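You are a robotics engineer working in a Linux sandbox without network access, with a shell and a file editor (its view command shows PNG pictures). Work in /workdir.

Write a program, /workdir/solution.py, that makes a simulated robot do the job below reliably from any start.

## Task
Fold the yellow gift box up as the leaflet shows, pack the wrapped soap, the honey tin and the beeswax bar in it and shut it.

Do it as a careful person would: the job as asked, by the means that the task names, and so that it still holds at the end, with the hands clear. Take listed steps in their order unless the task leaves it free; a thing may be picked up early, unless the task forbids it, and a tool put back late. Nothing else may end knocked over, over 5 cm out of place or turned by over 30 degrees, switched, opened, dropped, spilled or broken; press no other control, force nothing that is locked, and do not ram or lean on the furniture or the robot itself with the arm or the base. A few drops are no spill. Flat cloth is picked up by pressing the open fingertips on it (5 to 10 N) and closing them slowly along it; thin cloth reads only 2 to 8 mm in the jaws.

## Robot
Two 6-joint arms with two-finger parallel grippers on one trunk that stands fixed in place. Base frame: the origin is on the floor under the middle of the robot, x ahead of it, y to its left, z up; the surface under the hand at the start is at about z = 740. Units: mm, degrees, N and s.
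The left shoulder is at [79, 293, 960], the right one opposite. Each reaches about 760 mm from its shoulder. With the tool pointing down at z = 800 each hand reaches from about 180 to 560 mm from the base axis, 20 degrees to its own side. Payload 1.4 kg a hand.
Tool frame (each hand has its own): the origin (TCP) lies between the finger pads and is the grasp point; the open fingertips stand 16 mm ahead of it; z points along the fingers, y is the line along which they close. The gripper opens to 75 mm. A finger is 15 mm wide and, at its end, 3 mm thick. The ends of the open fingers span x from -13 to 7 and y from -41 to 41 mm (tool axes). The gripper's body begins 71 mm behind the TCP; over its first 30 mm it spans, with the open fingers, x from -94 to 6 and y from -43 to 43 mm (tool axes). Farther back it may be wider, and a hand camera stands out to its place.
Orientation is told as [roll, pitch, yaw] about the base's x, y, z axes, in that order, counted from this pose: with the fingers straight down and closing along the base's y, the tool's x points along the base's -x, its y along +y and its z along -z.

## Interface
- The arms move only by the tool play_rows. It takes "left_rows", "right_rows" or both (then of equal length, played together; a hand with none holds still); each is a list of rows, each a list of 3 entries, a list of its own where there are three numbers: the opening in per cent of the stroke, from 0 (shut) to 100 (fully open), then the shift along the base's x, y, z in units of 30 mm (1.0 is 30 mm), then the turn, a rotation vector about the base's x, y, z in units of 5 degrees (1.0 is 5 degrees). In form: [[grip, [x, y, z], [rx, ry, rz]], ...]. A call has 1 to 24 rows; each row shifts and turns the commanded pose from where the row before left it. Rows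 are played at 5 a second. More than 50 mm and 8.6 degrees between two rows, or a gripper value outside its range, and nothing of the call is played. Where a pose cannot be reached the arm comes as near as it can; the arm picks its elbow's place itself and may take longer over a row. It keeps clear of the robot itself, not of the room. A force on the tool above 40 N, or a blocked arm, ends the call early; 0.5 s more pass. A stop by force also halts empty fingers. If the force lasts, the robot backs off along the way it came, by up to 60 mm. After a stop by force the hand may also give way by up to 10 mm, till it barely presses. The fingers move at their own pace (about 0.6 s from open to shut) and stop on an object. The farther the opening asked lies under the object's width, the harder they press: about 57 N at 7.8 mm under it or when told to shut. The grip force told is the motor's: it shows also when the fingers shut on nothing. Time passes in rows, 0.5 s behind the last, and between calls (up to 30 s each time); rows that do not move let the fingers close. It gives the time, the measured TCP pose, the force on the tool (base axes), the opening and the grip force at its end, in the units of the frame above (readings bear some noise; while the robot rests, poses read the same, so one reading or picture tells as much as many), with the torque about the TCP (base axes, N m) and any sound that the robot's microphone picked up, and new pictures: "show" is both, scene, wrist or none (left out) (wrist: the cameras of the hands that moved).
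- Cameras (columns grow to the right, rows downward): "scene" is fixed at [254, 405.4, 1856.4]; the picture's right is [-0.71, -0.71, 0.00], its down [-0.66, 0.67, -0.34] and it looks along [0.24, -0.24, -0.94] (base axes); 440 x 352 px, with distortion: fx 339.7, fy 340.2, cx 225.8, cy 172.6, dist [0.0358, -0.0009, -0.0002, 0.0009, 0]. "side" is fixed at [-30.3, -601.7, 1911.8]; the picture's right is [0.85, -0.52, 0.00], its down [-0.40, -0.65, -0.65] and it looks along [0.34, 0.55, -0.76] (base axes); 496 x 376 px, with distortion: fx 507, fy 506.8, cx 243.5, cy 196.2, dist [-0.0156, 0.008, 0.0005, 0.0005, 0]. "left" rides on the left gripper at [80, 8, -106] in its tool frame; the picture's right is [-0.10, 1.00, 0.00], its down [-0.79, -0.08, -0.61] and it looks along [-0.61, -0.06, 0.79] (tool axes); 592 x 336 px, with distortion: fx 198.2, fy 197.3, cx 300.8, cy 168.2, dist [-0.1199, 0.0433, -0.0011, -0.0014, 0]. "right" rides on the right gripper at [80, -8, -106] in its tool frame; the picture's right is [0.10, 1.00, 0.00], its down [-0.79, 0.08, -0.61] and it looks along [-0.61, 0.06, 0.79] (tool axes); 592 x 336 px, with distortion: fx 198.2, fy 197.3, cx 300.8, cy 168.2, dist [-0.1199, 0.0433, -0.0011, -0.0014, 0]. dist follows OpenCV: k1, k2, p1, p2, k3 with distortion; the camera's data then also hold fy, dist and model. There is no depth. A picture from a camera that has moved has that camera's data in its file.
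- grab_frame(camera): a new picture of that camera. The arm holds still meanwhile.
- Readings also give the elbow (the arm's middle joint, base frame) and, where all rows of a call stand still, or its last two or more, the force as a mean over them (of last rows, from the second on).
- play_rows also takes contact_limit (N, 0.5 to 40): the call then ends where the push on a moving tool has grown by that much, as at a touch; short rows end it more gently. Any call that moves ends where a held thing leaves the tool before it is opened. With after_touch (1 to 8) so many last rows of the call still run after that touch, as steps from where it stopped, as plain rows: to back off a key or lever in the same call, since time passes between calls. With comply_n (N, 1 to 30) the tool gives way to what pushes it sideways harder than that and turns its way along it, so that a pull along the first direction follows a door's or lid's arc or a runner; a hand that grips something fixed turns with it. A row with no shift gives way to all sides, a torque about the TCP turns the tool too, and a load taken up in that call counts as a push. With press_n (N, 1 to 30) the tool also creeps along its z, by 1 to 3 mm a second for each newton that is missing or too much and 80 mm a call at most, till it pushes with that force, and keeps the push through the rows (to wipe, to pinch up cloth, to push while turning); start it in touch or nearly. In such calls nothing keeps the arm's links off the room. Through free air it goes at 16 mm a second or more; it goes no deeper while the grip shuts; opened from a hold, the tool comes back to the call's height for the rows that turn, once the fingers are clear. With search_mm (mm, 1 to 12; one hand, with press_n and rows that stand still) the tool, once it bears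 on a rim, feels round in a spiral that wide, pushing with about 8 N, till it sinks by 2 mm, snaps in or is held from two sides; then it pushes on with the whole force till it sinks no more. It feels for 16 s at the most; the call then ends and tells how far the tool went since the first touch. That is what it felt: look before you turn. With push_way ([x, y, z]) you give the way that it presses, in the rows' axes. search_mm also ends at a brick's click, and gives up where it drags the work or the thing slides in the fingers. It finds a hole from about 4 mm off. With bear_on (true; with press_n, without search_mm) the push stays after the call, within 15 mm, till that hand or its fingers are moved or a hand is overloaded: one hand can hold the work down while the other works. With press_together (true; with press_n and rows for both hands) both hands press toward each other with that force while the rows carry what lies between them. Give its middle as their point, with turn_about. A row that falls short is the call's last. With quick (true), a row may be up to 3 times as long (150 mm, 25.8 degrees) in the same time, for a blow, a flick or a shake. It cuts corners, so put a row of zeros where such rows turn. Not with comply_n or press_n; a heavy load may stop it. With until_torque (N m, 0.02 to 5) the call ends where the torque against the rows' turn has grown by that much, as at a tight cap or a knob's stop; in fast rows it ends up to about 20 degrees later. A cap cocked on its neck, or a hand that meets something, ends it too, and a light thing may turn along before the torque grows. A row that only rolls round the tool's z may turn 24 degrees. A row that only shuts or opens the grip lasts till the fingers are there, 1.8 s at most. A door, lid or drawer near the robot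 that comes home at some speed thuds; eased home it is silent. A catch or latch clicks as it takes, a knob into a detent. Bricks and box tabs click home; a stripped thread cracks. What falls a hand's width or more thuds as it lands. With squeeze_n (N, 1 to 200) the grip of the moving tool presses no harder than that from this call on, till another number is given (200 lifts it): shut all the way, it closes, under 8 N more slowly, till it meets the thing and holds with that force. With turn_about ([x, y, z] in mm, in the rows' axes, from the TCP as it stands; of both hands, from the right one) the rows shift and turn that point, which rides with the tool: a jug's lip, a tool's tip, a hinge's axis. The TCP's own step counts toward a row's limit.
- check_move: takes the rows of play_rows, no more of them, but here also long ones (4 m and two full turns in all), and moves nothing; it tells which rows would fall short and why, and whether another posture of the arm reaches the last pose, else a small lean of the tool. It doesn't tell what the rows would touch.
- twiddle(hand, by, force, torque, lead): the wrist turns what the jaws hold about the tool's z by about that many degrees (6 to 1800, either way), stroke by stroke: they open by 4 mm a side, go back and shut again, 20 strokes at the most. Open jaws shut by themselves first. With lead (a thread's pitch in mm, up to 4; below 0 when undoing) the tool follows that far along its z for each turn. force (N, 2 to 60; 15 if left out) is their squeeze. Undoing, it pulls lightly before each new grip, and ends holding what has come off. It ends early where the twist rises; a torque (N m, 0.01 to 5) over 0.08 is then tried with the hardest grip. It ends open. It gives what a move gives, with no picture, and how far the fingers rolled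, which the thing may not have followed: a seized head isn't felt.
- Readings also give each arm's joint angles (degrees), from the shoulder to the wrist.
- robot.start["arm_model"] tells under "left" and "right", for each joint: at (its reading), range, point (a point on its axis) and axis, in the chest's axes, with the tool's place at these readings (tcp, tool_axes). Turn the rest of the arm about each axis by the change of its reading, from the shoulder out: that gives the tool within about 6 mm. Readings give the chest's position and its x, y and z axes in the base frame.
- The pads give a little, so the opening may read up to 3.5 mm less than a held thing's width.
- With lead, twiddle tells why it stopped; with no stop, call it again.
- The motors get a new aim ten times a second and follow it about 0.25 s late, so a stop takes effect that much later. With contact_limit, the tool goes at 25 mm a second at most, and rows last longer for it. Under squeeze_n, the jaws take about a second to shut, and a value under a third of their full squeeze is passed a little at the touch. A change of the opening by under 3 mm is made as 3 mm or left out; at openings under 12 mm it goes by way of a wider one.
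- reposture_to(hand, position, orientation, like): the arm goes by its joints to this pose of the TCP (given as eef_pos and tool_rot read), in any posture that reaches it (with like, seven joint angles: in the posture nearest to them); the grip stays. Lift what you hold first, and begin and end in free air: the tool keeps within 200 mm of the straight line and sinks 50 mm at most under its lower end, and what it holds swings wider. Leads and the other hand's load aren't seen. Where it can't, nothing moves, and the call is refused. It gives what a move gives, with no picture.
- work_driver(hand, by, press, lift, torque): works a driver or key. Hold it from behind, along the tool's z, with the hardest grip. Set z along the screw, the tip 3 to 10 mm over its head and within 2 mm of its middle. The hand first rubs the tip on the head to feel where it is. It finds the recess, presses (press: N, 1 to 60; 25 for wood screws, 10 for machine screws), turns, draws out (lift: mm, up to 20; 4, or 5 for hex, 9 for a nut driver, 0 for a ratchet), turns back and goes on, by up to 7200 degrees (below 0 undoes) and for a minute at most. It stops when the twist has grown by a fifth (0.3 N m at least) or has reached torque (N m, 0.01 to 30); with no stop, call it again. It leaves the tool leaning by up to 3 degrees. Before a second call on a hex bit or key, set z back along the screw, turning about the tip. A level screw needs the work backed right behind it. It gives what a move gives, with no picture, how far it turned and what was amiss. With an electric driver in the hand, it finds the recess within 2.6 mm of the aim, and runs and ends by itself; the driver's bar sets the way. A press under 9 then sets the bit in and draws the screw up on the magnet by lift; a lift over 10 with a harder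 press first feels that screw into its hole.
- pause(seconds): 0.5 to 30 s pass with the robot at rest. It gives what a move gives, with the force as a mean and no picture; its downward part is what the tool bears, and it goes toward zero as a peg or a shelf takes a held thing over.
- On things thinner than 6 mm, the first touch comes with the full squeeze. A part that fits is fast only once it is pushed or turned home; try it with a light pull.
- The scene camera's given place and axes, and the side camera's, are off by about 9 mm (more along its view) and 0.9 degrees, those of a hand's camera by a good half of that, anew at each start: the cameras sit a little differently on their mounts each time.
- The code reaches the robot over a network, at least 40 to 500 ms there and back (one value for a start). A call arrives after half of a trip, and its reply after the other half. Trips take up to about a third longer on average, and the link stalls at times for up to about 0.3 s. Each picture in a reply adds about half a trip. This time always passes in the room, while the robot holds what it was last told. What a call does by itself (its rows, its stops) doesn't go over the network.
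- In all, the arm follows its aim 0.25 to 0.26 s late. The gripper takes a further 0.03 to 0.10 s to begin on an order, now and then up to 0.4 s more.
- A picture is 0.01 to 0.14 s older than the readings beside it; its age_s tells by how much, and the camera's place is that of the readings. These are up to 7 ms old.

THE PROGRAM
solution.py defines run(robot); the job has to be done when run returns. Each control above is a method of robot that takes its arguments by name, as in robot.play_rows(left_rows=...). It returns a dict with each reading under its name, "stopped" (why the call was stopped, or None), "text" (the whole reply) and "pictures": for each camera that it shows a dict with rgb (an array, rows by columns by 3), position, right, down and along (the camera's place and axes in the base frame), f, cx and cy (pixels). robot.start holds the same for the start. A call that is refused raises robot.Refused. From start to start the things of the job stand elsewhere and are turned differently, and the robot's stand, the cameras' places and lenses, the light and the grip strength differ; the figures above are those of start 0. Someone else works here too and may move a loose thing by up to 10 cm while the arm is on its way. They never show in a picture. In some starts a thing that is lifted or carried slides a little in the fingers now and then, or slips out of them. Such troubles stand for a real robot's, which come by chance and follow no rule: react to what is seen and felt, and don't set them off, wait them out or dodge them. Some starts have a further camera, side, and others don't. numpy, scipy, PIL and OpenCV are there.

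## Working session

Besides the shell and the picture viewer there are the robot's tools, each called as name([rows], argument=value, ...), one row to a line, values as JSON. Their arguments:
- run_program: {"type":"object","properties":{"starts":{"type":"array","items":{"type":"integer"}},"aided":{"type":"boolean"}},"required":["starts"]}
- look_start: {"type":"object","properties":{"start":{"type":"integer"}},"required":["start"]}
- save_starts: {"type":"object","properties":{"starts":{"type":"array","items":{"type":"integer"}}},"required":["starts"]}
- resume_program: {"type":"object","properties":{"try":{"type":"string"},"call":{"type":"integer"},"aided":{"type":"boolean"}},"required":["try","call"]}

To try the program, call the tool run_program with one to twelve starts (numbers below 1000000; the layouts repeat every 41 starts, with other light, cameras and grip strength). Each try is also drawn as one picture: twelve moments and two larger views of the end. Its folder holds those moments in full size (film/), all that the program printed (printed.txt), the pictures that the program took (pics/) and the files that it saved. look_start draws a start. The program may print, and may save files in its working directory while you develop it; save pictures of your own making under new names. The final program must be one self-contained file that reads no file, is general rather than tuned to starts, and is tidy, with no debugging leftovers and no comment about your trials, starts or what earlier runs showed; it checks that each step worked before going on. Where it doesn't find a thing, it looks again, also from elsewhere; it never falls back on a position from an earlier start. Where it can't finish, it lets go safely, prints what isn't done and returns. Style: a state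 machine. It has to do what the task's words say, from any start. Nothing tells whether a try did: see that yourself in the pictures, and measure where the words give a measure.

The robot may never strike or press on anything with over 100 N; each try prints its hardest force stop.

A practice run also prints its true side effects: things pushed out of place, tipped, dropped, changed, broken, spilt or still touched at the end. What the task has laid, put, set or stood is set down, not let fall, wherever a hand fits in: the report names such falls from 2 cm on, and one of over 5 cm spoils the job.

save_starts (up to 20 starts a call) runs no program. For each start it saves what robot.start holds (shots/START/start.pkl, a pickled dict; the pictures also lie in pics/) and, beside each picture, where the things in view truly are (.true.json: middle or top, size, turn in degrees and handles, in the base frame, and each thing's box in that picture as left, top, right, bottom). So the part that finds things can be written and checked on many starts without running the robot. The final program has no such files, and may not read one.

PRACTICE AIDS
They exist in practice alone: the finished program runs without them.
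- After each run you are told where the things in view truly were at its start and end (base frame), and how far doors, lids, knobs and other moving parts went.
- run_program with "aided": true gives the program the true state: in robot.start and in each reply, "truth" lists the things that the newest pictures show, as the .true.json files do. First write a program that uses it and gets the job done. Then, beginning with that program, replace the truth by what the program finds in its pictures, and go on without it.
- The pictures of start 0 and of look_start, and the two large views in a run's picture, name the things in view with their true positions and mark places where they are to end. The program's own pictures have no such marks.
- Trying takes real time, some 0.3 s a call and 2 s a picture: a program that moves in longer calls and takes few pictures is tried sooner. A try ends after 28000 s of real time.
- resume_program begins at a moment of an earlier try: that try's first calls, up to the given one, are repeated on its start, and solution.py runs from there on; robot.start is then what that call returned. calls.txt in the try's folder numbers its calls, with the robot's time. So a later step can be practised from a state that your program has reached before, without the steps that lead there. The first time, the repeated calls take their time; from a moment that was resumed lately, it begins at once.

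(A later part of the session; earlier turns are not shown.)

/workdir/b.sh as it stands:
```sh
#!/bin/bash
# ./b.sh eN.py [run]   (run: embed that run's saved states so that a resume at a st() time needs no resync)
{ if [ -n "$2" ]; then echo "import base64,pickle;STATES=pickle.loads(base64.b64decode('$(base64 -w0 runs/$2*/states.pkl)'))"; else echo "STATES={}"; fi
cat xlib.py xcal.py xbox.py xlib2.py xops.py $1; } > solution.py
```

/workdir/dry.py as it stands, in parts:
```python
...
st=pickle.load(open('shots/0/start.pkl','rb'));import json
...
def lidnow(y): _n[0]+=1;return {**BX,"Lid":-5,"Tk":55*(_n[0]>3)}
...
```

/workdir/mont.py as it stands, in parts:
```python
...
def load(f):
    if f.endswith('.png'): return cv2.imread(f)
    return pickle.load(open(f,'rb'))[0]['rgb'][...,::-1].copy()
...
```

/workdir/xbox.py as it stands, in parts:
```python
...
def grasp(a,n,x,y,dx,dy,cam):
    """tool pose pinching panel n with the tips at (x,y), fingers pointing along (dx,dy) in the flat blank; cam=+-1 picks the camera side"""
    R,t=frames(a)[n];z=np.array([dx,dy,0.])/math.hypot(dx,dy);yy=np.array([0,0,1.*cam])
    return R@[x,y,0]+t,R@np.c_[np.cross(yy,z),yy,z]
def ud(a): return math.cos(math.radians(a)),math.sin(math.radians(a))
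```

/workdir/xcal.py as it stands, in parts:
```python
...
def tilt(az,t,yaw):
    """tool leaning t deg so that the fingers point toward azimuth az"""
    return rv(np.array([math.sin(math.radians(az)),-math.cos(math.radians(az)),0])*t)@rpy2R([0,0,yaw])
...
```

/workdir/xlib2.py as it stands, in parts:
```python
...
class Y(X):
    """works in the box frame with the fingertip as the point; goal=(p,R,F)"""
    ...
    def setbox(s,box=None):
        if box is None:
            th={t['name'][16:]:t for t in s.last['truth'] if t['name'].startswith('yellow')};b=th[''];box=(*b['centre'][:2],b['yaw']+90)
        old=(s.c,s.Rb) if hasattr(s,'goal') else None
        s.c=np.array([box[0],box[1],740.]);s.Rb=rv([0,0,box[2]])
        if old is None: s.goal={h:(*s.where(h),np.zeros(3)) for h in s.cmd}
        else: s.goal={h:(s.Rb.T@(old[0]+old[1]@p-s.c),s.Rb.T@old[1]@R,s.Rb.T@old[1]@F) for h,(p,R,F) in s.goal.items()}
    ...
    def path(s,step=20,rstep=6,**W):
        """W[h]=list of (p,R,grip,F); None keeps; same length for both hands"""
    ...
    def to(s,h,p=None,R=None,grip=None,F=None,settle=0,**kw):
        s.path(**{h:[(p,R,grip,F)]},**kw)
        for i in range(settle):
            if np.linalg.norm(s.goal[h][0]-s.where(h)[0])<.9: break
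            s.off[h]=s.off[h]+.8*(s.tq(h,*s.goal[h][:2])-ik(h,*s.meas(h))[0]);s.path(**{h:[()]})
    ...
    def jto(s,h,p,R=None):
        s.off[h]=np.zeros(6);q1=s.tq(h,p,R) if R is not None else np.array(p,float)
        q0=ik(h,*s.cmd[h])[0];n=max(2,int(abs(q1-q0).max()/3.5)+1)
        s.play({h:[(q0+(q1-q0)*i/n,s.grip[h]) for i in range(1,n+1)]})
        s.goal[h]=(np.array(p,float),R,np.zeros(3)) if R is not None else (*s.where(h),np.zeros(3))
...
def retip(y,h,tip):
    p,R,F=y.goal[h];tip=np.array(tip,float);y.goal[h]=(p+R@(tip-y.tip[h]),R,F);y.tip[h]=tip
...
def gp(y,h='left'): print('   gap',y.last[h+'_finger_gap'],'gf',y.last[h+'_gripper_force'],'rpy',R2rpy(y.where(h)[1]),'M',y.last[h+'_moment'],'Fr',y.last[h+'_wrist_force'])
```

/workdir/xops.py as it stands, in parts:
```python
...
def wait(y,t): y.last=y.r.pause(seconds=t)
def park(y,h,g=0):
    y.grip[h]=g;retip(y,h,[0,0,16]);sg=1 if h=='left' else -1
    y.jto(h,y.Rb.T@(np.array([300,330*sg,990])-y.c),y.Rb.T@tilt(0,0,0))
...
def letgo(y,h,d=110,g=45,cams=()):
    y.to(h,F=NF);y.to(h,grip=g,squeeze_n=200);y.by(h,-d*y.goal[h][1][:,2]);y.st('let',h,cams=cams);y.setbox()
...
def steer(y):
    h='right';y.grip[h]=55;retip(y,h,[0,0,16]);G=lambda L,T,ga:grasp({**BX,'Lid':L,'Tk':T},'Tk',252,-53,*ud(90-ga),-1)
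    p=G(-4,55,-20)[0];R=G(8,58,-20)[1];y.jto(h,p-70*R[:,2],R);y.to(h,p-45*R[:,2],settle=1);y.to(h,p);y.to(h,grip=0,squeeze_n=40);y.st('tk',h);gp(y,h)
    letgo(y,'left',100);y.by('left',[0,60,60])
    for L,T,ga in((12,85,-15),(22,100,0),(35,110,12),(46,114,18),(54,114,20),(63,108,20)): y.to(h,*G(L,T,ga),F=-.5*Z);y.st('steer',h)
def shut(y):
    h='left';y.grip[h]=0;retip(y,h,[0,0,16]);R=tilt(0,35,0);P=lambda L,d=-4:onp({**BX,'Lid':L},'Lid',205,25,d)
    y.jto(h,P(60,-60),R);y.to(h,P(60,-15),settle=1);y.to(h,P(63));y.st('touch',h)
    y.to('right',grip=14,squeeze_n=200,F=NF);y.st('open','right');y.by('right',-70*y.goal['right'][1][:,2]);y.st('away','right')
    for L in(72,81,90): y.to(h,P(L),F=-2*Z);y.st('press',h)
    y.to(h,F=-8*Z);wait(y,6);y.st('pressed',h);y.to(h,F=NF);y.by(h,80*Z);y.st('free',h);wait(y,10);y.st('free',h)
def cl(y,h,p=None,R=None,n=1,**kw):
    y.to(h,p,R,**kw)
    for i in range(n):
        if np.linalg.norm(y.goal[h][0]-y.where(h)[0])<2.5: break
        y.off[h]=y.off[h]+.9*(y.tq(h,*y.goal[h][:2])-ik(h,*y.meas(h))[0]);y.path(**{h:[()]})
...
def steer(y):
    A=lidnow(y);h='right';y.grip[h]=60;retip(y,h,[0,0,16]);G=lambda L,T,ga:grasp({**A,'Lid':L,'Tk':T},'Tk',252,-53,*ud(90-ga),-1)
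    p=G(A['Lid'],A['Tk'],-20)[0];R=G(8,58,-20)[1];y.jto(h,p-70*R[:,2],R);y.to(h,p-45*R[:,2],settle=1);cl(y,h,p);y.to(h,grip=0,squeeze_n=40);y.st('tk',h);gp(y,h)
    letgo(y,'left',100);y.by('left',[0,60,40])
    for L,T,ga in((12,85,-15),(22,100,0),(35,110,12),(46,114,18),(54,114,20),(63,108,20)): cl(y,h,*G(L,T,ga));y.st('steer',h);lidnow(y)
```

```bash
cd /workdir; cat xops.py; tail -30 runs/049_start0/calls.txt | cut -c1-150; tail -40 runs/049_start0/printed.txt | cut -c1-250
```

```text
Z=np.array([0,0,1.]);NF=np.zeros(3)
def angles(y): return {SH[t['name'][16:]]:t['now'] for t in y.last['truth'] if 'now' in t and t['name'][16:] in SH}
def wait(y,t): y.last=y.r.pause(seconds=t)
def park(y,h,g=0):
    y.grip[h]=g;retip(y,h,[0,0,16]);sg=1 if h=='left' else -1
    y.jto(h,y.Rb.T@(np.array([300,330*sg,990])-y.c),y.Rb.T@tilt(0,0,0))
def hold(y,h,p,R,N=14):
    y.grip[h]=0;retip(y,h,[0,0,16]);p=np.array([*p,3.]);up=-R[:,2]
    y.jto(h,p+80*up,R);y.to(h,p+10*Z,settle=2);y.to(h,p);y.to(h,F=-N*Z);y.st('hold',h)
def unhold(y,h):
    y.to(h,F=NF);y.by(h,-80*y.goal[h][1][:,2])
def adopt(y,h):
    y.off[h]=np.zeros(6);y.goal[h]=(*y.where(h),y.goal[h][2])
def crease(y,h,p,d,sg,pit,roll=35,N=15,T=3):
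    """p: anchor point, d: unit direction to the free edge, sg: +1 if the anchor is the +y finger"""
    d=np.array([*d,0.]);ax=np.cross(d,Z);yaw=math.degrees(math.atan2(-sg*d[1],-sg*d[0]))-90
    R=rv(ax*-2.2)@rv([0,0,yaw])@tilt(0,pit,0);tx=0 if not pit else 7*np.sign(pit)
    p=np.array([*p,1.5])+39*d;y.grip[h]=100;retip(y,h,[tx,0,16])
    y.jto(h,p-90*R[:,2],R);y.to(h,p+10*Z,settle=2);y.to(h,p);y.to(h,F=-N*Z);y.st('down',h);gp(y,h)
    adopt(y,h);retip(y,h,[tx,31*sg,16]);y.to(h);gp(y,h)
    for i in range(3):
        g=y.last[h+'_finger_gap'];y.path(**{h:[(None,None,76)]},squeeze_n=8);gp(y,h)
        if y.last[h+'_finger_gap']>g-1: break
    retip(y,h,[tx,sg*(y.last[h+'_finger_gap']/2+1.5),16]);R=y.goal[h][1]
    y.to(h,None,rv(ax*6)@R,rstep=2);y.st('start',h);gp(y,h)
    y.to(h,None,rv(ax*roll)@R,rstep=4);wait(y,T);y.st('rolled',h);gp(y,h)
    y.path(**{h:[(None,None,100)]},squeeze_n=200);y.to(h,F=NF);y.by(h,-50*y.goal[h][1][:,2]);y.to(h,y.goal[h][0]-60*R[:,2],R);y.st('creased',h);retip(y,h,[0,0,16]);y.setbox()
def drag(y,h,to,N=14):
    y.grip[h]=100;y.jto(h,[0,0,60],tilt(0,0,0));y.to(h,[0,0,3]);y.to(h,F=-N*Z)
    d=y.Rb.T@(np.array([*to,740])-y.c);u=d/np.linalg.norm(d)
    y.to(h,F=N*(.45*u-Z));y.st('pull');y.by(h,d,step=10);y.st('dragged');y.to(h,F=-N*Z);y.to(h,F=NF);y.by(h,80*Z);y.st('up',cams=[h]);y.setbox()
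def pinchF(y,h,cam=1,yy=30,t=0,r=40,dF=3):
    y.setbox();y.grip[h]=45;retip(y,h,[0,0,16]);F=angles(y).get('F',80)
    p,R=grasp({'F':F+dF},'F',-51.5-r,yy,*ud(t),cam)
    y.jto(h,p-110*R[:,2],R);y.to(h,p-45*R[:,2],settle=2);y.to(h,p);y.to(h,grip=0,squeeze_n=40);y.st('pinched',h);gp(y,h)
    return p,R
def carry(y,h,to):
    g=y.goal[h];y.setbox(to);y.to(h,g[0]+Z,g[1],step=12,rstep=3,settle=2);y.st('carried',h)
def letgo(y,h,d=110,g=45,cams=()):
    y.to(h,F=NF);y.to(h,grip=g,squeeze_n=200);y.by(h,-d*y.goal[h][1][:,2]);y.st('let',h,cams=cams);y.setbox()
def about(p,R,c,v): r=rv(v);return np.array(c)+r@(p-c),r@R
HS={1:'left',-1:'right'};SN={1:'L',-1:'R'}
def holdF(y,s,t=30,N=6):
    h=HS[s];p,R=pinchF(y,h,s,s*50,-s*t,r=42,dF=1);return p,R
def mix(Ra,Rb,t): return rv(logR(Rb@Ra.T)*min(1,max(0,t)))@Ra
def ear(y,s,w,Ra,Rb,top=135,T=4):
    h=HS[s];a=angles(y);A={w:a.get(w,{'F':80,'B':66}[w])};n=SN[s]+w+'e';x=(51.5+26)*(1 if w=='B' else -1);y.grip[h]=0;retip(y,h,[0,0,16])
    P=lambda e,t=7:onp({**A,n:e},n,x,s*121,-t)
    Fn=lambda e:frames({**A,n:e})[n][0][:,2]*(.4+e/100)
    y.jto(h,P(0,25)-80*Ra[:,2],Ra);y.to(h,P(0,25),settle=1)
    y.path(**{h:[(P(e),mix(Ra,Rb,(e-30)/75),None,Fn(e)) for e in range(0,top+1,15)]});y.st('ear',h);y.to(h,settle=2);wait(y,T);y.st('ear',h)
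    y.off[h]*=0;y.path(**{h:[(P(e),None,None,NF) for e in(110,85)]+[(P(80)-70*Rb[:,2],)]});y.st('out',h)
RE=lambda s,a,t:rv([0,0,s*a])@rv([-s*t,0,0])@R0
def ears(y,s):
    ear(y,s,'F',RE(s,5,45),RE(s,15,45));ear(y,s,'B',RE(s,8,56),RE(s,40,56))
def raiseflap(y,s,p0,R0_,top=97,be=25):
    h=HS[s];o=HS[-s];n=SN[s];x0=5
    y.to(o,F=NF);y.to(o,*about(p0,R0_,[0,-88*s,0],[6*s,0,0]));y.st('tilted',o)
    G=lambda O,T:grasp({n+'O':O,n+'T':T,n+'I':T},n+'I',x0,s*200,*ud(-s*(90-be)),-s)
    y.grip[h]=54;retip(y,h,[0,20*s,16]);R=G(10,10)[1];u=R[:,2]*[1,1,0];u/=np.linalg.norm(u);p=np.array([x0,s*205,9])
    y.jto(h,p-62*u-70*R[:,2],R);y.to(h,p-62*u,settle=2);y.to(h,p);y.st('forked',h)
    y.to(o,p0,R0_);y.to(o,F=-6*Z)
    retip(y,h,[0,0,16]);y.to(h,*G(10,10),grip=0,squeeze_n=40);y.st('pinch',h);gp(y,h)
    y.path(**{h:[G(a,max(0,11-a/6)) for a in(20,35,50,65,80,top)]});y.st('up',h);y.to(h,settle=1);wait(y,4);y.st('up',h)
    y.off[h]*=0;y.path(**{h:[G(a,0) for a in(80,65,55)]});y.to(h,grip=45,squeeze_n=200);y.by(h,-60*y.goal[h][1][:,2]);y.st('raised',h)
def upq(q,dz):
    a,b=np.radians([q[1],q[1]+q[2]-13.76]);r=264*math.sin(a)+252.2*math.sin(b)-.35*dz;z=264*math.cos(a)+252.2*math.cos(b)+dz
    L=min(math.hypot(r,z),510);q2=math.atan2(r,z)-math.acos((264**2+L*L-252.2**2)/(2*264*L));q3=180-math.degrees(math.acos((264**2+252.2**2-L*L)/(2*264*252.2)))+13.76
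    q2=math.degrees(q2);return np.array([q[0],q2,q3,min(84,q[1]+q[2]+q[3]-q2-q3),q[4],q[5]])
def rise(y,h,dz=100): y.jto(h,upq(ik(h,*y.cmd[h])[0],dz))
def roll(y,s,O0,be=22,x0=8,sq=30):
    h=HS[s];n=SN[s];gap=62;y.grip[h]=gap/.75;retip(y,h,[0,-s*(gap/2+2),16])
    R=lambda t:rv([-s*t,0,0])@tilt(0,be,0)
    A=lambda O,T:{n+'O':O,n+'T':T,n+'I':T}
    P=lambda O,T,t=4,r=48:onp(A(O,T),n+'I',x0,s*(168.1+r),-t)
    Fn=lambda O,T:frames(A(O,T))[n+'I'][0][:,2]*1.0
    y.jto(h,P(O0,0,22)-80*R(45)[:,2],R(45));y.to(h,P(O0,0,22),settle=1)
    y.path(**{h:[(P(O,T),R(t),None,Fn(O,T)) for O,T,t in((O0,0,45),(60,4,35),(80,8,15),(87,18,5))]});y.st('r1',h)
    y.path(**{h:[(P(O,T),R(t),None,Fn(O,T)) for O,T,t in((88,28,0),(88,37,0),(88,46,0))]});y.st('r2',h,cams=[h])
    retip(y,h,[0,0,16]);yc=lambda g:[x0,s*(92-g/2)]
    y.to(h,[*yc(gap),55],F=-1*Z);y.st('r3',h)
    y.to(h,[*yc(gap),35]);y.st('r4',h,cams=[h])
    y.to(h,[*yc(40),28],grip=40/.75,F=NF);y.st('r5',h);gp(y,h)
    y.to(h,[*yc(26),24],grip=26/.75);y.st('r6',h);gp(y,h)
def latch(y,s,x0):
    h=HS[s]
    y.to(h,[x0,s*85,28],grip=0,squeeze_n=200);y.st('sq',h);gp(y,h)
    for f in(10,3): y.path(**{h:[(),(),()]},squeeze_n=f)
    y.st('eased',h);gp(y,h)
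    y.to(h,F=-15*Z);y.st('dn',h);gp(y,h)
    y.to(h,F=NF);y.to(h,grip=40,squeeze_n=200);y.by(h,-100*y.goal[h][1][:,2]);y.st('latched',h)
def earhold(y,s,B0,pit=40):
    h=HS[s];y.grip[h]=60;retip(y,h,[0,0,16])
    G=lambda B:about(np.array([22,s*84.9,52.]),tilt(0,pit,0),[51.5,0,1.5],[0,90-B,0])
    p,R=G(B0);y.jto(h,p-90*R[:,2]-[0,s*6,0],R);y.to(h,p-50*R[:,2]-[0,s*6,0],settle=1);y.to(h,p-[0,s*6,0]);y.to(h,p,grip=0,squeeze_n=40);y.st('earpinch',h);gp(y,h)
    for B in(70,76,82,88,92):
        if B>B0: y.to(h,*G(B),F=-Z*(B-65)/3);y.st('B%d'%B,h)
def tiltp(s,al,p,R): return about(np.array(p,float),R,[0,88*s,0],[-al*s,0,0])
def fork(y,s,pF,G,al=14,w=12):
    """s: side of the worker; G(w) its grasp on the flat flap bent by w"""
    h=HS[s];o=HS[-s];y.to(o,F=NF);y.to(o,*tiltp(-s,al,*pF),rstep=3);y.st('tilted',o)
    y.grip[h]=66;retip(y,h,[0,0,16]);p,R0_=tiltp(-s,al,*G(0));R=tiltp(-s,al,*G(w))[1];u=R0_[:,2]
    y.jto(h,p-70*u-60*R[:,2]+30*Z,R);y.to(h,p-70*u,settle=1);y.to(h,p);y.st('forked',h,cams=[h])
    y.to(h,*tiltp(-s,al,*G(w)),grip=0,squeeze_n=50);y.st('pinch',h);gp(y,h)
def backwall(y,pF,top=125):
    G=lambda a,w:grasp({'B':a,'RW':w,'Lid':-max(0,a-82)},'RW',172,-92,*ud(105),1)
    fork(y,-1,pF,lambda w:G(0,w));h='right'
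    S=((12,12,13),(25,8,9),(40,4,3),(55,0,0))
    y.path(right=[tiltp(1,al,*G(a,w)) for a,w,al in S],left=[tiltp(1,al,*pF) for a,w,al in S]);y.st('55',h)
    y.to('left',F=-6*Z)
    y.path(right=[(*G(a,0),None,-3*Z) for a in(70,85,100,112,top)]);y.st('top',h);y.to(h,settle=1);wait(y,7);y.st('top',h);y.off[h]*=0
    y.path(right=[(*G(a,0),None,NF) for a in(110,95,80,70)]);y.to(h,grip=45,squeeze_n=200);y.by(h,-80*y.goal[h][1][:,2]);y.st('back',h,cams=['left'])
def flap(y,s,pF,top=72,be=25):
    h=HS[s];o=HS[-s];n=SN[s]
    G=lambda O,T:grasp({n+'O':O,n+'T':T,n+'I':T},n+'I',5,s*200,*ud(-s*(90-be)),-s)
    fork(y,s,pF,lambda w:G(w*.3,w*.35),al=12,w=14)
    S=((15,6,10),(30,5,5),(45,3,0))
    y.path(**{h:[tiltp(-s,al,*G(a,w)) for a,w,al in S],o:[tiltp(-s,al,*pF) for a,w,al in S]});y.st('45',h);y.to(o,F=-6*Z)
    y.path(**{h:[G(a,0) for a in(60,top)]});y.st('up',h);y.to(h,settle=1);wait(y,4);y.st('up',h)
    y.off[h]*=0;y.path(**{h:[G(a,0) for a in(55,40)]});y.to(h,grip=45,squeeze_n=200);y.by(h,-70*y.goal[h][1][:,2]);y.st('raised',h)
def backwall(y,pF,top=135):
    G=lambda a,w:grasp({'B':a,'RW':w,'Lid':-max(0,a-100)},'RW',172,-92,*ud(105),1)
    fork(y,-1,pF,lambda w:G(0,w));h='right'
    S=((4,15,9),(9,18,4),(14,20,0))
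    y.path(right=[tiltp(1,al,*G(a,w)) for a,w,al in S],left=[tiltp(1,al,*pF) for a,w,al in S]);y.st('low',h)
    letgo(y,'left',70);hold(y,'left',(0,140),lean(20,-16,58),N=18);y.setbox()
    y.path(right=[(*G(a,w),None,f*np.array([-math.sin(math.radians(a)),0,math.cos(math.radians(a))])) for a,w,f in((30,12,.7),(50,4,1.2),(70,0,1.6),(90,0,2),(105,0,2.3),(120,0,2.8),(top,0,3.3))]);y.st('top',h);wait(y,7);y.st('top',h)
    y.path(right=[(*G(a,0),None,NF) for a in(120,105,90,74)]);y.to(h,grip=45,squeeze_n=200);y.by(h,-80*y.goal[h][1][:,2]);y.st('back',h)
    unhold(y,'left');y.st('end',cams=['left'])
def earhold(y,s,B0,e0,pit=40):
    h=HS[s];y.grip[h]=55;retip(y,h,[0,0,16]);n=SN[s]+'Be'
    G=lambda B,e:grasp({'B':B,n:e},n,51.5+46,s*113,*ud(180+s*pit),-s)
    p,R=G(B0,e0);y.jto(h,p-90*R[:,2],R);y.to(h,p-45*R[:,2],settle=2);y.to(h,p);y.to(h,grip=0,squeeze_n=200);y.st('earpinch',h);gp(y,h)
    y.path(**{h:[(*G(B0+(90-B0)*t,e0+(89-e0)*min(1,2*t)),None,-Z*6*t) for t in(.25,.5,.75,1)]});y.st('B90',h)
    y.to(h,F=-14*Z);y.st('B90',h)
def latch(y,s,x0):
    h=HS[s]
    y.to(h,[x0,s*85,28],grip=0,squeeze_n=200);y.st('sq',h);gp(y,h)
    for f in(10,3): y.path(**{h:[(),(),()]},squeeze_n=f)
    y.to(h,F=-15*Z);y.st('dn',h);gp(y,h)
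def roll2(y,s,be=32,x0=5,al=14,N=14):
    h=HS[s];o=HS[-s];n=SN[s];gap=62;y.grip[h]=gap/.75;retip(y,h,[0,-s*(gap/2+2),16])
    R=lambda t:rv([-s*t,0,0])@tilt(0,be,0)
    A=lambda O,T:{n+'O':O,n+'T':T,n+'I':T}
    P=lambda O,T,t=4,r=48:onp(A(O,T),n+'I',x0,s*(168.1+r),-t)
    Fn=lambda O,T:frames(A(O,T))[n+'I'][0][:,2]*1.0
    y.jto(h,[x0-40,s*320,130],R(45))
    g=y.goal[o][:2];y.to(o,F=NF);y.to(o,*tiltp(-s,al,*g),rstep=3);y.st('tilted',o)
    y.to(h,[x0,s*275,25],settle=1);y.to(h,[x0,s*208,25]);y.to(h,P(24,0));y.st('under',h)
    y.to(o,*g,rstep=3);y.to(o,F=-N*Z);y.st('lowered',o)
    y.path(**{h:[(P(O,T),R(t),None,Fn(O,T)) for O,T,t in((32,0,45),(60,4,35),(80,8,15),(87,18,5))]});y.st('r1',h)
    y.path(**{h:[(P(O,T),R(t),None,Fn(O,T)) for O,T,t in((88,28,0),(88,37,0),(88,46,0))]});y.st('r2',h)
    retip(y,h,[0,0,16]);yc=lambda g:[x0,s*(92-g/2)]
    y.to(h,[*yc(gap),55],F=-1*Z);y.st('r3',h)
    y.to(h,[*yc(gap),35]);y.st('r4',h)
    y.to(h,[*yc(40),28],grip=40/.75,F=NF);y.st('r5',h)
    y.to(h,[*yc(26),24],grip=26/.75);y.st('r6',h);gp(y,h)
def earpinch(y,s,B0,e0,pit=40):
    h=HS[s];y.grip[h]=55;retip(y,h,[0,0,16]);n=SN[s]+'Be'
    G=lambda B,e:grasp({'B':B,n:e},n,51.5+46,s*113,*ud(180+s*pit),-s)
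    p,R=G(B0,e0);y.jto(h,p-90*R[:,2],R);y.to(h,p-45*R[:,2],settle=2);y.to(h,p);y.to(h,grip=0,squeeze_n=200);y.st('earpinch',h);gp(y,h)
    y.to(h,*G(68,89),F=-6*Z);y.st('B68',h)
    def up():
        y.path(**{h:[(*G(B,89),None,-Z*f) for B,f in((75,7),(82,8),(89,10))]});y.to(h,F=-14*Z);y.st('B90',h)
    return up
def roll3(y,s,O0,mid=None,be=32,x0=5):
    h=HS[s];n=SN[s];gap=62;y.grip[h]=gap/.75;retip(y,h,[0,-s*(gap/2+2),16])
    R=lambda t:rv([-s*t,0,0])@tilt(0,be,0)
    A=lambda O,T:{n+'O':O,n+'T':T,n+'I':T}
    P=lambda O,T,t=4,r=48:onp(A(O,T),n+'I',x0,s*(168.1+r),-t)
    Fn=lambda O,T:frames(A(O,T))[n+'I'][0][:,2]*1.0
    y.grip[h]=10;retip(y,h,[0,0,16])
    y.jto(h,[x0-40,s*300,130],R(45));y.to(h,[x0,s*255,25],settle=1);y.to(h,[x0,s*195,25]);y.to(h,P(42,0));y.st('under',h)
    y.goal[h]=(P(42,0),R(45),NF);y.tip[h]=np.array([0,-s*(gap/2+2),16]);y.grip[h]=gap/.75;y.to(h,P(48,2),R(42));
    y.path(**{h:[(P(O,T),R(t),None,Fn(O,T)) for O,T,t in((60,4,35),(80,8,15))]});y.st('r0',h)
    if mid: mid()
    y.path(**{h:[(P(O,T),R(t),None,Fn(O,T)) for O,T,t in((87,18,5),(88,28,0),(88,37,0),(88,46,0))]});y.st('r2',h)
    retip(y,h,[0,0,16]);yc=lambda g:[x0,s*(92-g/2)]
    y.to(h,[*yc(gap),55],F=-1*Z);y.st('r3',h)
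    y.to(h,[*yc(gap),35])
    y.to(h,[*yc(40),28],grip=40/.75,F=NF)
    y.to(h,[*yc(26),24],grip=26/.75);y.st('r6',h);gp(y,h)
BX={'F':89,'B':89,'Lid':-11}
def thing(y,n): return [t for t in y.tr0 if t['name']==n][0]
def pack(y,n,w,H,to,yaw=None):
    h='right';t=thing(y,n);c=y.Rb.T@(np.array(t['centre'],float)-y.c);a=(t['yaw'] if yaw is None else yaw)%180-math.degrees(math.atan2(y.Rb[1,0],y.Rb[0,0]))
    R=rv([0,0,a])@tilt(0,30,0);u=rv([0,0,a])[:,0];p=c+8*u;p[2]=8+7;y.grip[h]=(w+18)/.75;retip(y,h,[0,0,16])
    y.jto(h,p+100*Z,R);y.to(h,p+30*Z,settle=2);y.to(h,p);y.to(h,grip=0,squeeze_n=15);y.st('grip',h);gp(y,h);g=y.last['right_finger_gap']
    y.by(h,100*Z);R=tilt(0,30,0);p=np.array([to[0]+8,to[1],to[2]+7.])
    y.to(h,[-20,-170,120],R);y.to(h,[p[0]-8,p[1],110],R);y.to(h,[p[0],p[1],90],settle=2);y.to(h,p+Z);y.st('set',h);y.to(h,grip=(g+9)/.75,squeeze_n=200);y.to(h,[p[0]-8,p[1],105]);y.to(h,[-20,-170,120]);y.st("out",h)
def wallhold(y,s,N=6):
    y.setbox();h=HS[s];y.grip[h]=45;retip(y,h,[0,0,16]);R=tilt(0,52,0);p=np.array([-5,s*85,58.])
    y.jto(h,p-90*R[:,2]+10*Z,R);y.to(h,p-55*R[:,2]+10*Z,settle=2);y.to(h,p+8*Z);y.to(h,p);y.to(h,grip=0,squeeze_n=40);y.st('wall',h);gp(y,h)
    return p,R
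def wing(y,s,de=20,gap=62,end=14):
    h=HS[s];y.grip[h]=gap/.75;retip(y,h,[0,-s*(gap/2+2),16]);n=frames(BX)['Lid'][0][:,2]
    R=grasp(BX,'Lid',172,0,*ud(-s*(90+de)),-s)[1];P=lambda yy,d:onp(BX,'Lid',172,s*yy,d)
    y.jto(h,P(190,-25)+30*Z,R);y.to(h,P(170,-22),settle=1);y.to(h,P(117,-22))
    for yy,d in((117,0),(111,22),(97,37),(77,43),(55,43),(38,43)): y.to(h,P(yy,d));y.st('w',h)
    retip(y,h,[0,0,16]);y.to(h,P(38,end/2-1),grip=end/.75,step=8);y.st('clamp',h);gp(y,h);wait(y,4);y.st('clamp',h)
    y.to(h,P(38,12),grip=60);y.to(h,P(110,12));y.to(h,P(180,0));y.st('wing',h)
def tuck1(y):
    h='right';y.grip[h]=60;retip(y,h,[0,0,16]);G=lambda L,T:grasp({**BX,'Lid':L,'Tk':T},'Tk',224+18,-50,*ud(90+22),1)
    p,R=G(-11,0);y.jto(h,p-80*R[:,2],R);y.to(h,p-45*R[:,2],settle=1);y.to(h,p);y.to(h,grip=0,squeeze_n=40);y.st('tk',h);gp(y,h)
    y.path(right=[G(L,T) for L,T in((-9,30),(-6,60),(-3,85),(0,100))]);wait(y,4);y.st('tk100',h)
    y.path(right=[G(0,T) for T in(80,60)]);letgo(y,h,70,40)
def steer(y):
    h='right';y.grip[h]=55;retip(y,h,[0,0,16]);G=lambda L,T,ga:grasp({**BX,'Lid':L,'Tk':T},'Tk',252,-53,*ud(90-ga),-1)
    p=G(-4,55,-20)[0];R=G(8,58,-20)[1];y.jto(h,p-70*R[:,2],R);y.to(h,p-45*R[:,2],settle=1);y.to(h,p);y.to(h,grip=0,squeeze_n=40);y.st('tk',h);gp(y,h)
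    letgo(y,'left',100);y.by('left',[0,60,60])
    for L,T,ga in((12,85,-15),(22,100,0),(35,110,12),(46,114,18),(54,114,20),(63,108,20)): y.to(h,*G(L,T,ga),F=-.5*Z);y.st('steer',h)
def shut(y):
    h='left';y.grip[h]=0;retip(y,h,[0,0,16]);R=tilt(0,35,0);P=lambda L,d=-4:onp({**BX,'Lid':L},'Lid',205,25,d)
    y.jto(h,P(60,-60),R);y.to(h,P(60,-15),settle=1);y.to(h,P(63));y.st('touch',h)
    y.to('right',grip=14,squeeze_n=200,F=NF);y.st('open','right');y.by('right',-70*y.goal['right'][1][:,2]);y.st('away','right')
    for L in(72,81,90): y.to(h,P(L),F=-2*Z);y.st('press',h)
    y.to(h,F=-8*Z);wait(y,6);y.st('pressed',h);y.to(h,F=NF);y.by(h,80*Z);y.st('free',h);wait(y,10);y.st('free',h)
def cl(y,h,p=None,R=None,n=1,**kw):
    y.to(h,p,R,**kw)
    for i in range(n):
        if np.linalg.norm(y.goal[h][0]-y.where(h)[0])<2.5: break
        y.off[h]=y.off[h]+.9*(y.tq(h,*y.goal[h][:2])-ik(h,*y.meas(h))[0]);y.path(**{h:[()]})
def lidnow(y):
    a={};
    for c in('scene','side'): a.update({SH[t['name'][16:]]:t['now'] for t in y.r.grab_frame(camera=c)['truth'] if 'now' in t and t['name'][16:] in SH})
    print('NOW',{k:a[k] for k in a if k in('Lid','Tk','LW','RW','B')});return {**BX,**{k:a[k] for k in a if k in('Lid','Tk','B')}}
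def wing(y,s,de=20,gap=56,end=14,r=46):
    A=lidnow(y);h=HS[s];y.grip[h]=gap/.75;retip(y,h,[0,-s*(gap/2+2),16])
    R=grasp(A,'Lid',165,0,*ud(-s*(90+de)),-s)[1];P=lambda yy,d:onp(A,'Lid',165,s*yy,d)
    y.jto(h,P(190,-25)+30*Z,R);y.to(h,P(170,-22),settle=1);cl(y,h,P(77+r,-22))
    for w,d in((10,3),(30,7),(52,8),(75,7),(100,4),(122,2)): cl(y,h,P(77+r*math.cos(math.radians(w)),d+r*math.sin(math.radians(w))));y.st('w%d'%w,h)
    retip(y,h,[0,0,16]);y.off[h]*=.5;y.to(h,P(42,13),grip=32/.75);y.st('half',h);y.off[h]*=0;y.to(h,P(38,end/2),grip=end/.75,step=8);y.st('clamp',h);gp(y,h);wait(y,4);y.st('clamp',h)
    y.to(h,P(42,16),grip=66);y.to(h,P(110,16));y.to(h,P(180,0));y.st('wing',h)
def tuck1(y):
    A=lidnow(y);h='right';y.grip[h]=70;retip(y,h,[0,0,16]);G=lambda L,T:grasp({**A,'Lid':L,'Tk':T},'Tk',224+18,-50,*ud(90+22),1);L0=A['Lid']
    p,R=G(L0,0);y.jto(h,p-80*R[:,2],R);y.to(h,p-45*R[:,2],settle=1);cl(y,h,p);y.to(h,grip=0,squeeze_n=40);y.st('tk',h);gp(y,h)
    for L,T in((L0,30),(L0,60),(2,85),(3,100)): cl(y,h,*G(L,T));y.st('tk%d'%T,h)
    wait(y,4);y.st('tk100',h);y.off[h]*=0
    y.path(right=[G(3,T) for T in(80,60)]);letgo(y,h,70,40)
def steer(y):
    A=lidnow(y);h='right';y.grip[h]=60;retip(y,h,[0,0,16]);G=lambda L,T,ga:grasp({**A,'Lid':L,'Tk':T},'Tk',252,-53,*ud(90-ga),-1)
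    p=G(A['Lid'],A['Tk'],-20)[0];R=G(8,58,-20)[1];y.jto(h,p-70*R[:,2],R);y.to(h,p-45*R[:,2],settle=1);cl(y,h,p);y.to(h,grip=0,squeeze_n=40);y.st('tk',h);gp(y,h)
    letgo(y,'left',100);y.by('left',[0,60,40])
    for L,T,ga in((12,85,-15),(22,100,0),(35,110,12),(46,114,18),(54,114,20),(63,108,20)): cl(y,h,*G(L,T,ga));y.st('steer',h);lidnow(y)
399 706.1 s play_rows
400 707.0 s play_rows
401 707.9 s play_rows
402 708.8 s play_rows
403 709.7 s play_rows
404 710.6 s play_rows
405 711.5 s play_rows
406 712.6 s play_rows
407 713.6 s play_rows
408 714.5 s play_rows
409 715.5 s play_rows
410 716.9 s play_rows
411 717.8 s play_rows
412 722.5 s pause
413 723.4 s play_rows
414 724.9 s play_rows
415 726.4 s play_rows
416 726.6 s grab_frame
417 726.9 s grab_frame
418 729.3 s play_rows
419 730.4 s play_rows
420 731.3 s play_rows
421 732.6 s play_rows
422 735.6 s play_rows
423 737.3 s play_rows
424 738.2 s play_rows
425 739.9 s play_rows
426 740.8 s play_rows
427 743.0 s play_rows
428 743.9 s play_rows
707.9_w30 r [  34.3 -118.2  117.4] goal [  31.  -116.8  120.4] F [-1.6  1.4  0.9] B=90.6 F=89.5 LI=98.7 LO=90.3 LT=81.6 LW=96.0 Lid=-6.9 RI=99.4 RO=89.7 RT=79.9 RW=23.1 (459, 174, 742, -11, 0)
709.7_w52 r [  16.3 -105.2  123.2] goal [  17.1 -105.3  123.3] F [-1.1  1.8  0.4] B=90.6 F=89.5 LI=98.7 LO=90.0 LT=81.6 LW=95.4 Lid=-7.0 RI=99.4 RO=89.7 RT=79.9 RW=51.8 (459, 174, 741, -11, 0)
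711.5_w75 r [  7.9 -87.5 129.6] goal [ 10.1 -88.9 124.8] F [-0.1  2.1  0.1] B=90.6 F=89.5 LI=98.7 LO=90.0 LT=81.6 LW=95.4 Lid=-7.0 RI=99.4 RO=89.7 RT=79.9 RW=76.9 (459, 174, 741, -11, 0)
713.6_w100 r [ 10.7 -67.6 126. ] goal [ 12.2 -69.  124.4] F [ 0.1  1.5 -0.3] B=90.6 F=89.5 LI=98.7 LO=90.0 LT=81.6 LW=95.4 Lid=-9.7 RI=99.4 RO=89.7 RT=79.9 RW=102.0 (459, 174, 741, -11, 0)
715.5_w122 r [ 20.7 -51.3 125.2] goal [ 20.3 -52.6 122.6] F [ 0.4  1.9 -0.6] F=89.5 LI=98.7 LO=90.0 LT=81.6 LW=95.4 Lid=-11.8 RI=99.4 RO=89.7 RT=79.9 RW=125.3 (459, 174, 741, -11, 0)
716.9_half r [ 45.8 -43.  117.7] goal [ 47.7 -42.  116.8] F [ 0.8  2.2 -0.7] B=89.6 F=89.5 LI=98.7 LO=90.0 LT=81.6 LW=95.4 Lid=-13.2 RI=99.4 RO=89.7 RT=79.9 RW=138.8 (459, 174, 741, -11, 0)
717.8_clamp r [ 52.  -41.  116.4] goal [ 53.5 -38.  115.6] F [ 0.1  0.9 -0.4] B=90.2 F=89.5 LI=98.7 LO=90.0 LT=81.6 LW=95.4 Lid=-11.8 RI=99.4 RT=79.9 RW=162.4 (459, 174, 741, -11, 0)
   gap 13.9 gf 0.2 rpy [ 32.2 -66.6  59.9] M [0.04, -0.05, 0.0] Fr [-4.1, -3.5, 0.7]
722.5_clamp r [ 52.1 -40.9 116.5] goal [ 53.5 -38.  115.6] F [ 0.1  0.9 -0.4] B=90.2 F=89.5 LI=98.7 LO=90.0 LT=81.6 LW=95.4 Lid=-11.8 RI=99.4 RT=79.9 RW=162.3 (459, 174, 741, -11, 0)
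726.4_wing r [  60.3 -178.1  111.1] goal [  60.4 -180.   114.1] F [-0.7 -1.7 -0.4] B=90.2 F=89.5 LI=98.8 LO=90.0 LT=81.6 LW=95.4 Lid=-11.6 RI=99.4 RO=89.7 RT=79.9 RW=94.4 (460, 174, 741, -11, 0)
NOW {'LW': 95.4, 'B': 90.2, 'Lid': -11.6, 'RW': 94.4}
735.6_tk r [ 75.  -48.8 192.4] goal [ 74.4 -50.  189.7] F [ 0.2  0.6 -0.4] B=89.9 F=89.5 LI=98.8 LO=90.0 LT=81.6 LW=95.4 Lid=-13.1 RI=99.4 RT=79.9 RW=94.4 Tk=2.4 (460, 174, 741, -11, 0)
   gap 2.2 gf 35.4 rpy [ 27.8 -65.8  64.5] M [0.03, -0.06, 0.03] Fr [-1.9, -1.7, -0.4]
738.2_tk30 r [ 62.7 -48.9 191.9] goal [ 65.1 -50.  189.1] F [ 4.   5.8 -3. ] B=89.2 F=89.5 LI=98.8 LO=89.9 LT=81.6 LW=95.4 Lid=-9.5 RI=99.4 RT=79.9 RW=94.4 Tk=27.6 (460, 174, 741, -10, 0)
740.8_tk60 r [ 56.3 -49.6 185.1] goal [ 57.4 -50.  183.9] F [ 6.7  7.8 -2.9] B=88.8 F=89.5 LI=98.8 LO=90.0 LT=81.6 LW=95.4 Lid=-8.9 RI=99.4 RT=79.9 RW=94.4 Tk=58.3 (461, 174, 742, -10, 0)
743.9_tk85 r [ 33.1 -51.6 176.3] goal [ 29.5 -50.  174.8] F [-6.  -7.3  1.7] B=89.1 F=89.5 LI=98.3 LO=89.8 LT=82.0 LW=95.5 Lid=-5.2 RI=99.4 RT=79.9 RW=94.4 Tk=88.6 (458, 171, 743, -13, 1)
Traceback (most recent call last):
  File "solution.py", line 502, in run
    wing(y,-1);tuck1(y);steer(y);shut(y)
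               ~~~~~^^^
  File "solution.py", line 490, in tuck1
    for L,T in((L0,30),(L0,60),(2,85),(3,100)): cl(y,h,*G(L,T));y.st('tk%d'%T,h)
                                                ~~^^^^^^^^^^^^^
  File "solution.py", line 472, in cl
    y.to(h,p,R,**kw)
    ~~~~^^^^^^^^^^^^
  File "solution.py", line 231, in to
    s.path(**{h:[(p,R,grip,F)]},**kw)
    ~~~~~~^^^^^^^^^^^^^^^^^^^^^^^^^^^
  File "solution.py", line 227, in path
    Q[h].append((s.tq(h,g[0]+(t[0]-g[0])*a,rv(logR(t[1]@g[1].T)*a)@g[1],g[2]+(t[2]-g[2])*a)+s.off[h],s.grip[h]))
                 ~~~~^^^^^^^^^^^^^^^^^^^^^^^^^^^^^^^^^^^^^^^^^^^^^^^^^^^^^^^^^^^^^^^^^^^^^^
  File "solution.py", line 200, in tq
    if m<0 or ik(h,*fk(h,q))[1]<0: raise RuntimeError('UNREACH %s %s %s'%(h,p,q))
                                   ^^^^^^^^^^^^^^^^^^^^^^^^^^^^^^^^^^^^^^^^^^^^^^
RuntimeError: UNREACH right [ 28.2 -50.  169.7] [  46.6   54.   117.4  -88.2   79.7 -106.1]
```

```bash
cd /workdir; cat >> xops.py <<'E'
def tuck1(y):
    A=lidnow(y);h='right';y.grip[h]=70;retip(y,h,[0,0,16]);G=lambda L,T,ga=22:grasp({**A,'Lid':L,'Tk':T},'Tk',224+18,-50,*ud(90+ga),1);L0=A['Lid']
    p,R=G(L0,0);y.jto(h,p-80*R[:,2],R);y.to(h,p-45*R[:,2],settle=1);cl(y,h,p);y.to(h,grip=0,squeeze_n=40);y.st('tk',h);gp(y,h)
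    for L,T in((L0,30),(L0,60),(L0,95)): y.to(h,*G(L,T));y.st('tk%d'%T,h)
    wait(y,4);y.st('tk100',h);y.off[h]*=0
    y.path(right=[G(L0,T) for T in(80,55)]);letgo(y,h,70,40)
E
cat > e28.py <<'E'
def run(robot):
    y=Y(robot);y.setbox();y.grip['left']=0;y.goal['left']=(np.array([-5,85,58.]),tilt(0,52,0),NF);y.to('left',F=-6*Z)
    tuck1(y);steer(y);shut(y)
    park(y,'left');y.st('end',cams=['left','scene']);lidnow(y)
E
ls runs/049*/states.pkl; ./b.sh e28.py 049; python3 -c "
import pickle;print(sorted(pickle.load(open('/workdir/runs/049_start0/states.pkl','rb'))))" | cut -c1-900; python3 dry.py 726.4 2>&1 | tail -20
```

```text
runs/049_start0/states.pkl
[643.4, 645.2, 647.1, 648.9, 650.9, 652.7, 654.1, 655.5, 660.2, 664.7, 671.6, 675.5, 690.6, 706.1, 707.9, 709.7, 711.5, 713.6, 715.5, 716.9, 717.8, 722.5, 726.4, 735.6, 738.2, 740.8, 743.9]
restored
. tk . tk30 . tk60 . tk95 . tk100 . let . tk . let . steer . steer . steer . steer . steer . steer . touch . open . away . press . press . press . pressed . free . free . end 
```

resume_program(try="049", call=415, aided=true)

```text
refused: try: one of 038_start0, 039_start0, 040_start0, 041_start0, 042_start0, 043_start0, 044_start0, 045_start0, 046_start0, 047_start0, 048_start0, 049_start0
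```

resume_program(try="049_start0", call=415, aided=true)

```text
start 0: the program ran to its end; ended at 834 s after 71 calls; force stops 0; side effects: gift box flap is still touched; picture: runs/050_start0/film.png
truly, at the start (base frame, mm): yellow gift box middle [371.0, 201.0, 741.0], turned -100.0 degrees; wrapped soap middle [510.0, -228.0, 756.0], turned -108.0 degrees; yellow gift box inside top [375.0, 200.0, 743.0], turned -100.0 degrees; honey tin middle [338.0, -181.0, 757.0], turned -105.0 degrees; beeswax bar middle [425.0, -204.0, 756.0], turned -101.0 degrees; goods board middle [425.0, -204.0, 744.0], turned -105.0 degrees; yellow gift box front wall middle [284.0, 216.0, 741.0], turned to 0.0 degrees (shut 90.0, open 0.0); yellow gift box back wall middle [458.0, 186.0, 741.0], turned to -0.0 degrees (shut 90.0, open 0.0); yellow gift box right outer wall middle [349.0, 78.0, 741.0], turned to -0.0 degrees (shut 90.0, open 0.0); yellow gift box right front ear middle [267.0, 110.0, 741.0], turned to -0.0 degrees (shut 90.0, open 0.0); yellow gift box right back ear middle [437.0, 80.0, 741.0], turned to 0.0 degrees (shut 90.0, open 0.0); yellow gift box left front ear middle [304.0, 322.0, 741.0], turned to -0.0 degrees (shut 90.0, open 0.0); yellow gift box left outer wall middle [392.0, 324.0, 741.0], turned to -0.0 degrees (shut 90.0, open 0.0); yellow gift box right wall top middle [342.0, 39.0, 741.0], turned to 0.0 degrees (shut 90.0, open 0.0); yellow gift box left back ear middle [474.0, 292.0, 741.0], turned to 0.0 degrees (shut 90.0, open 0.0); yellow gift box left wall top middle [399.0, 363.0, 741.0], turned to 0.0 degrees (shut 90.0, open 0.0)
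truly, at the end (base frame, mm): yellow gift box middle [462.0, 114.0, 743.0], turned -95.0 degrees; honey tin middle [450.0, 166.0, 764.0], turned -174.0 degrees; yellow gift box right lid wing middle [447.0, 40.0, 815.0], turned to 94.0 degrees (shut 90.0, open 0.0); yellow gift box right wall top middle [452.0, 30.0, 817.0], turned to 79.9 degrees (shut 90.0, open 0.0); yellow gift box tuck flap middle [404.0, 119.0, 833.0], turned to 86.8 degrees (shut 90.0, open 0.0); yellow gift box right outer wall middle [453.0, 26.0, 780.0], turned to 89.7 degrees (shut 90.0, open 0.0); yellow gift box lid middle [464.0, 114.0, 840.0], turned to 61.1 degrees (shut 90.0, open 0.0); yellow gift box front wall middle [409.0, 119.0, 778.0], turned to 90.1 degrees (shut 90.0, open 0.0); yellow gift box left lid wing middle [460.0, 189.0, 815.0], turned to 95.4 degrees (shut 90.0, open 0.0); yellow gift box left wall top middle [466.0, 199.0, 817.0], turned to 82.1 degrees (shut 90.0, open 0.0); yellow gift box left outer wall middle [468.0, 203.0, 780.0], turned to 89.7 degrees (shut 90.0, open 0.0); goods board middle [425.0, -204.0, 744.0], turned -105.0 degrees
truly, parts that move: yellow gift box front wall turns from 90 (shut) to 0 (open) degrees: 0 at the start, 0 to 90.1 on the way, 90.1 at the end; yellow gift box back wall turns from 90 (shut) to 0 (open) degrees: -0 at the start, -0 to 91.1 on the way, 91 at the end; yellow gift box right outer wall turns from 90 (shut) to 0 (open) degrees: -0 at the start, -0 to 90.3 on the way, 89.7 at the end; yellow gift box right front ear turns from 90 (shut) to 0 (open) degrees: -0 at the start, -0 to 89.9 on the way, 89.5 at the end; yellow gift box right back ear turns from 90 (shut) to 0 (open) degrees: 0 at the start, 0 to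 0 on the way, 0 at the end; yellow gift box left front ear turns from 90 (shut) to 0 (open) degrees: -0 at the start, -0 to -0 on the way, -0 at the end; yellow gift box left outer wall turns from 90 (shut) to 0 (open) degrees: -0 at the start, -0 to 90.3 on the way, 89.7 at the end; yellow gift box right wall top turns from 90 (shut) to 0 (open) degrees: 0 at the start, 0 to 81.5 on the way, 79.9 at the end
6_steer r [-33.4 -51.9 114.7] goal [-33. -53. 107.] F [ 1.9  3.4 -3.4] B=91.0 F=90.0 LT=82.0 LW=95.4 Lid=67.1 RFe=89.5 RI=99.4 RO=89.7 RT=79.9 RW=94.0 Tk=93.6 (480, 159, 767, -5, 15)
NOW {'RW': 94.0, 'Tk': 93.6, 'Lid': 67.1, 'B': 91.0, 'LW': 95.4}
794.1_steer r [-38.5 -47.5 109. ] goal [-39.9 -53.   93.6] F [ 2.3  4.5 -6.8] B=91.0 F=90.1 LT=82.1 LW=95.4 Lid=67.1 RFe=89.5 RI=99.4 RO=89.7 RT=79.9 RW=93.9 Tk=93.7 (484, 165, 769, -6, 15)
NOW {'RW': 93.9, 'Tk': 93.7, 'Lid': 67.1, 'B': 91.0, 'LW': 95.4}
800.7_touch l [ -6.9  25.1 123.4] goal [-16.2  25.  115.9] F [ 0.3 -0.3 -2. ] B=91.0 F=90.1 LT=82.1 LW=95.4 Lid=67.2 RFe=89.5 RI=99.4 RO=89.7 RT=79.9 RW=94.0 Tk=93.7 (484, 166, 768, -6, 15)
802.0_open r [-36.4 -56.   82.4] goal [-39.9 -53.   93.6] F [ 0.6  1.2 -1.6] B=91.0 F=90.1 LI=97.2 LT=82.1 LW=95.4 Lid=64.8 RFe=89.5 RI=99.4 RO=89.7 RT=79.9 RW=94.0 Tk=85.0 (480, 182, 744, -4, 3)
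803.5_away r [ -38.7 -123.9   92. ] goal [ -35.8 -118.8  117.2] F [ 0.1 -2.4  1.1] LI=97.2 LO=89.7 LT=82.1 LW=95.4 Lid=59.8 RFe=89.5 RI=99.4 RO=89.7 RT=79.9 RW=94.0 Tk=85.8 (466, 119, 746, -2, 5)
804.5_press l [-29.   26.2  99.7] goal [-21.8  25.  104.6] F [ 1.4 -0.2 -2.3] LI=97.2 LO=89.7 LT=82.1 LW=95.4 Lid=59.8 RFe=89.5 RI=99.4 RO=89.7 RT=79.9 RW=94.0 Tk=85.8 (466, 119, 746, -2, 5)
805.4_press l [-30.   26.5  90.3] goal [-25.6  25.   92.6] F [ 1.4 -0.4 -2.9] LI=97.2 LO=89.7 LT=82.1 LW=95.4 Lid=60.3 RFe=89.5 RI=99.4 RO=89.7 RT=79.9 RW=94.0 Tk=85.6 (465, 118, 746, -3, 5)
806.2_press l [-29.7  27.3  80.4] goal [-27.4  25.   80.1] F [ 2.  -0.6 -4.2] LI=97.2 LO=89.7 LT=82.1 LW=95.4 Lid=61.7 RFe=89.5 RI=99.4 RO=89.7 RT=79.9 RW=94.0 Tk=85.4 (463, 115, 745, -4, 3)
814.2_pressed l [-30.4  27.4  78.3] goal [-27.4  25.   80.1] F [ 0.1 -0.6 -7.6] LI=97.2 LO=89.7 LT=82.1 LW=95.4 Lid=61.3 RFe=89.5 RI=99.4 RO=89.7 RT=79.9 RW=94.0 Tk=86.2 (462, 115, 744, -4, 2)
817.3_free l [-27.8  25.8 157.9] goal [-27.4  25.  160.1] F [-0.1 -0.1  0.4] F=90.1 LI=97.2 LT=82.1 LW=95.4 Lid=61.2 RFe=89.5 RI=99.4 RO=89.7 RT=79.9 RW=94.0 Tk=86.6 (462, 114, 743, -5, 2)
828.0_free l [-27.5  25.7 158.2] goal [-27.4  25.  160.1] F [-0.2 -0.1  0.4] F=90.1 LI=97.2 LT=82.1 LW=95.4 Lid=61.2 RFe=89.5 RI=99.4 RO=89.7 RT=79.9 RW=94.0 Tk=86.7 (462, 114, 743, -5, 2)
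832.3_end l [-185.7  125.1  247.6] goal [-185.8  126.7  250. ] F [0.  0.1 2.7] B=91.0 F=90.1 LI=97.2 LO=89.7 LT=82.1 LW=95.4 Lid=61.1 RFe=89.5 RI=99.4 RO=89.7 RT=79.9 RW=94.0 Tk=86.8 (462, 114, 743, -5, 2)
NOW {'RW': 94.0, 'Tk': 86.8, 'Lid': 61.1, 'B': 91.0, 'LW': 95.4}
```

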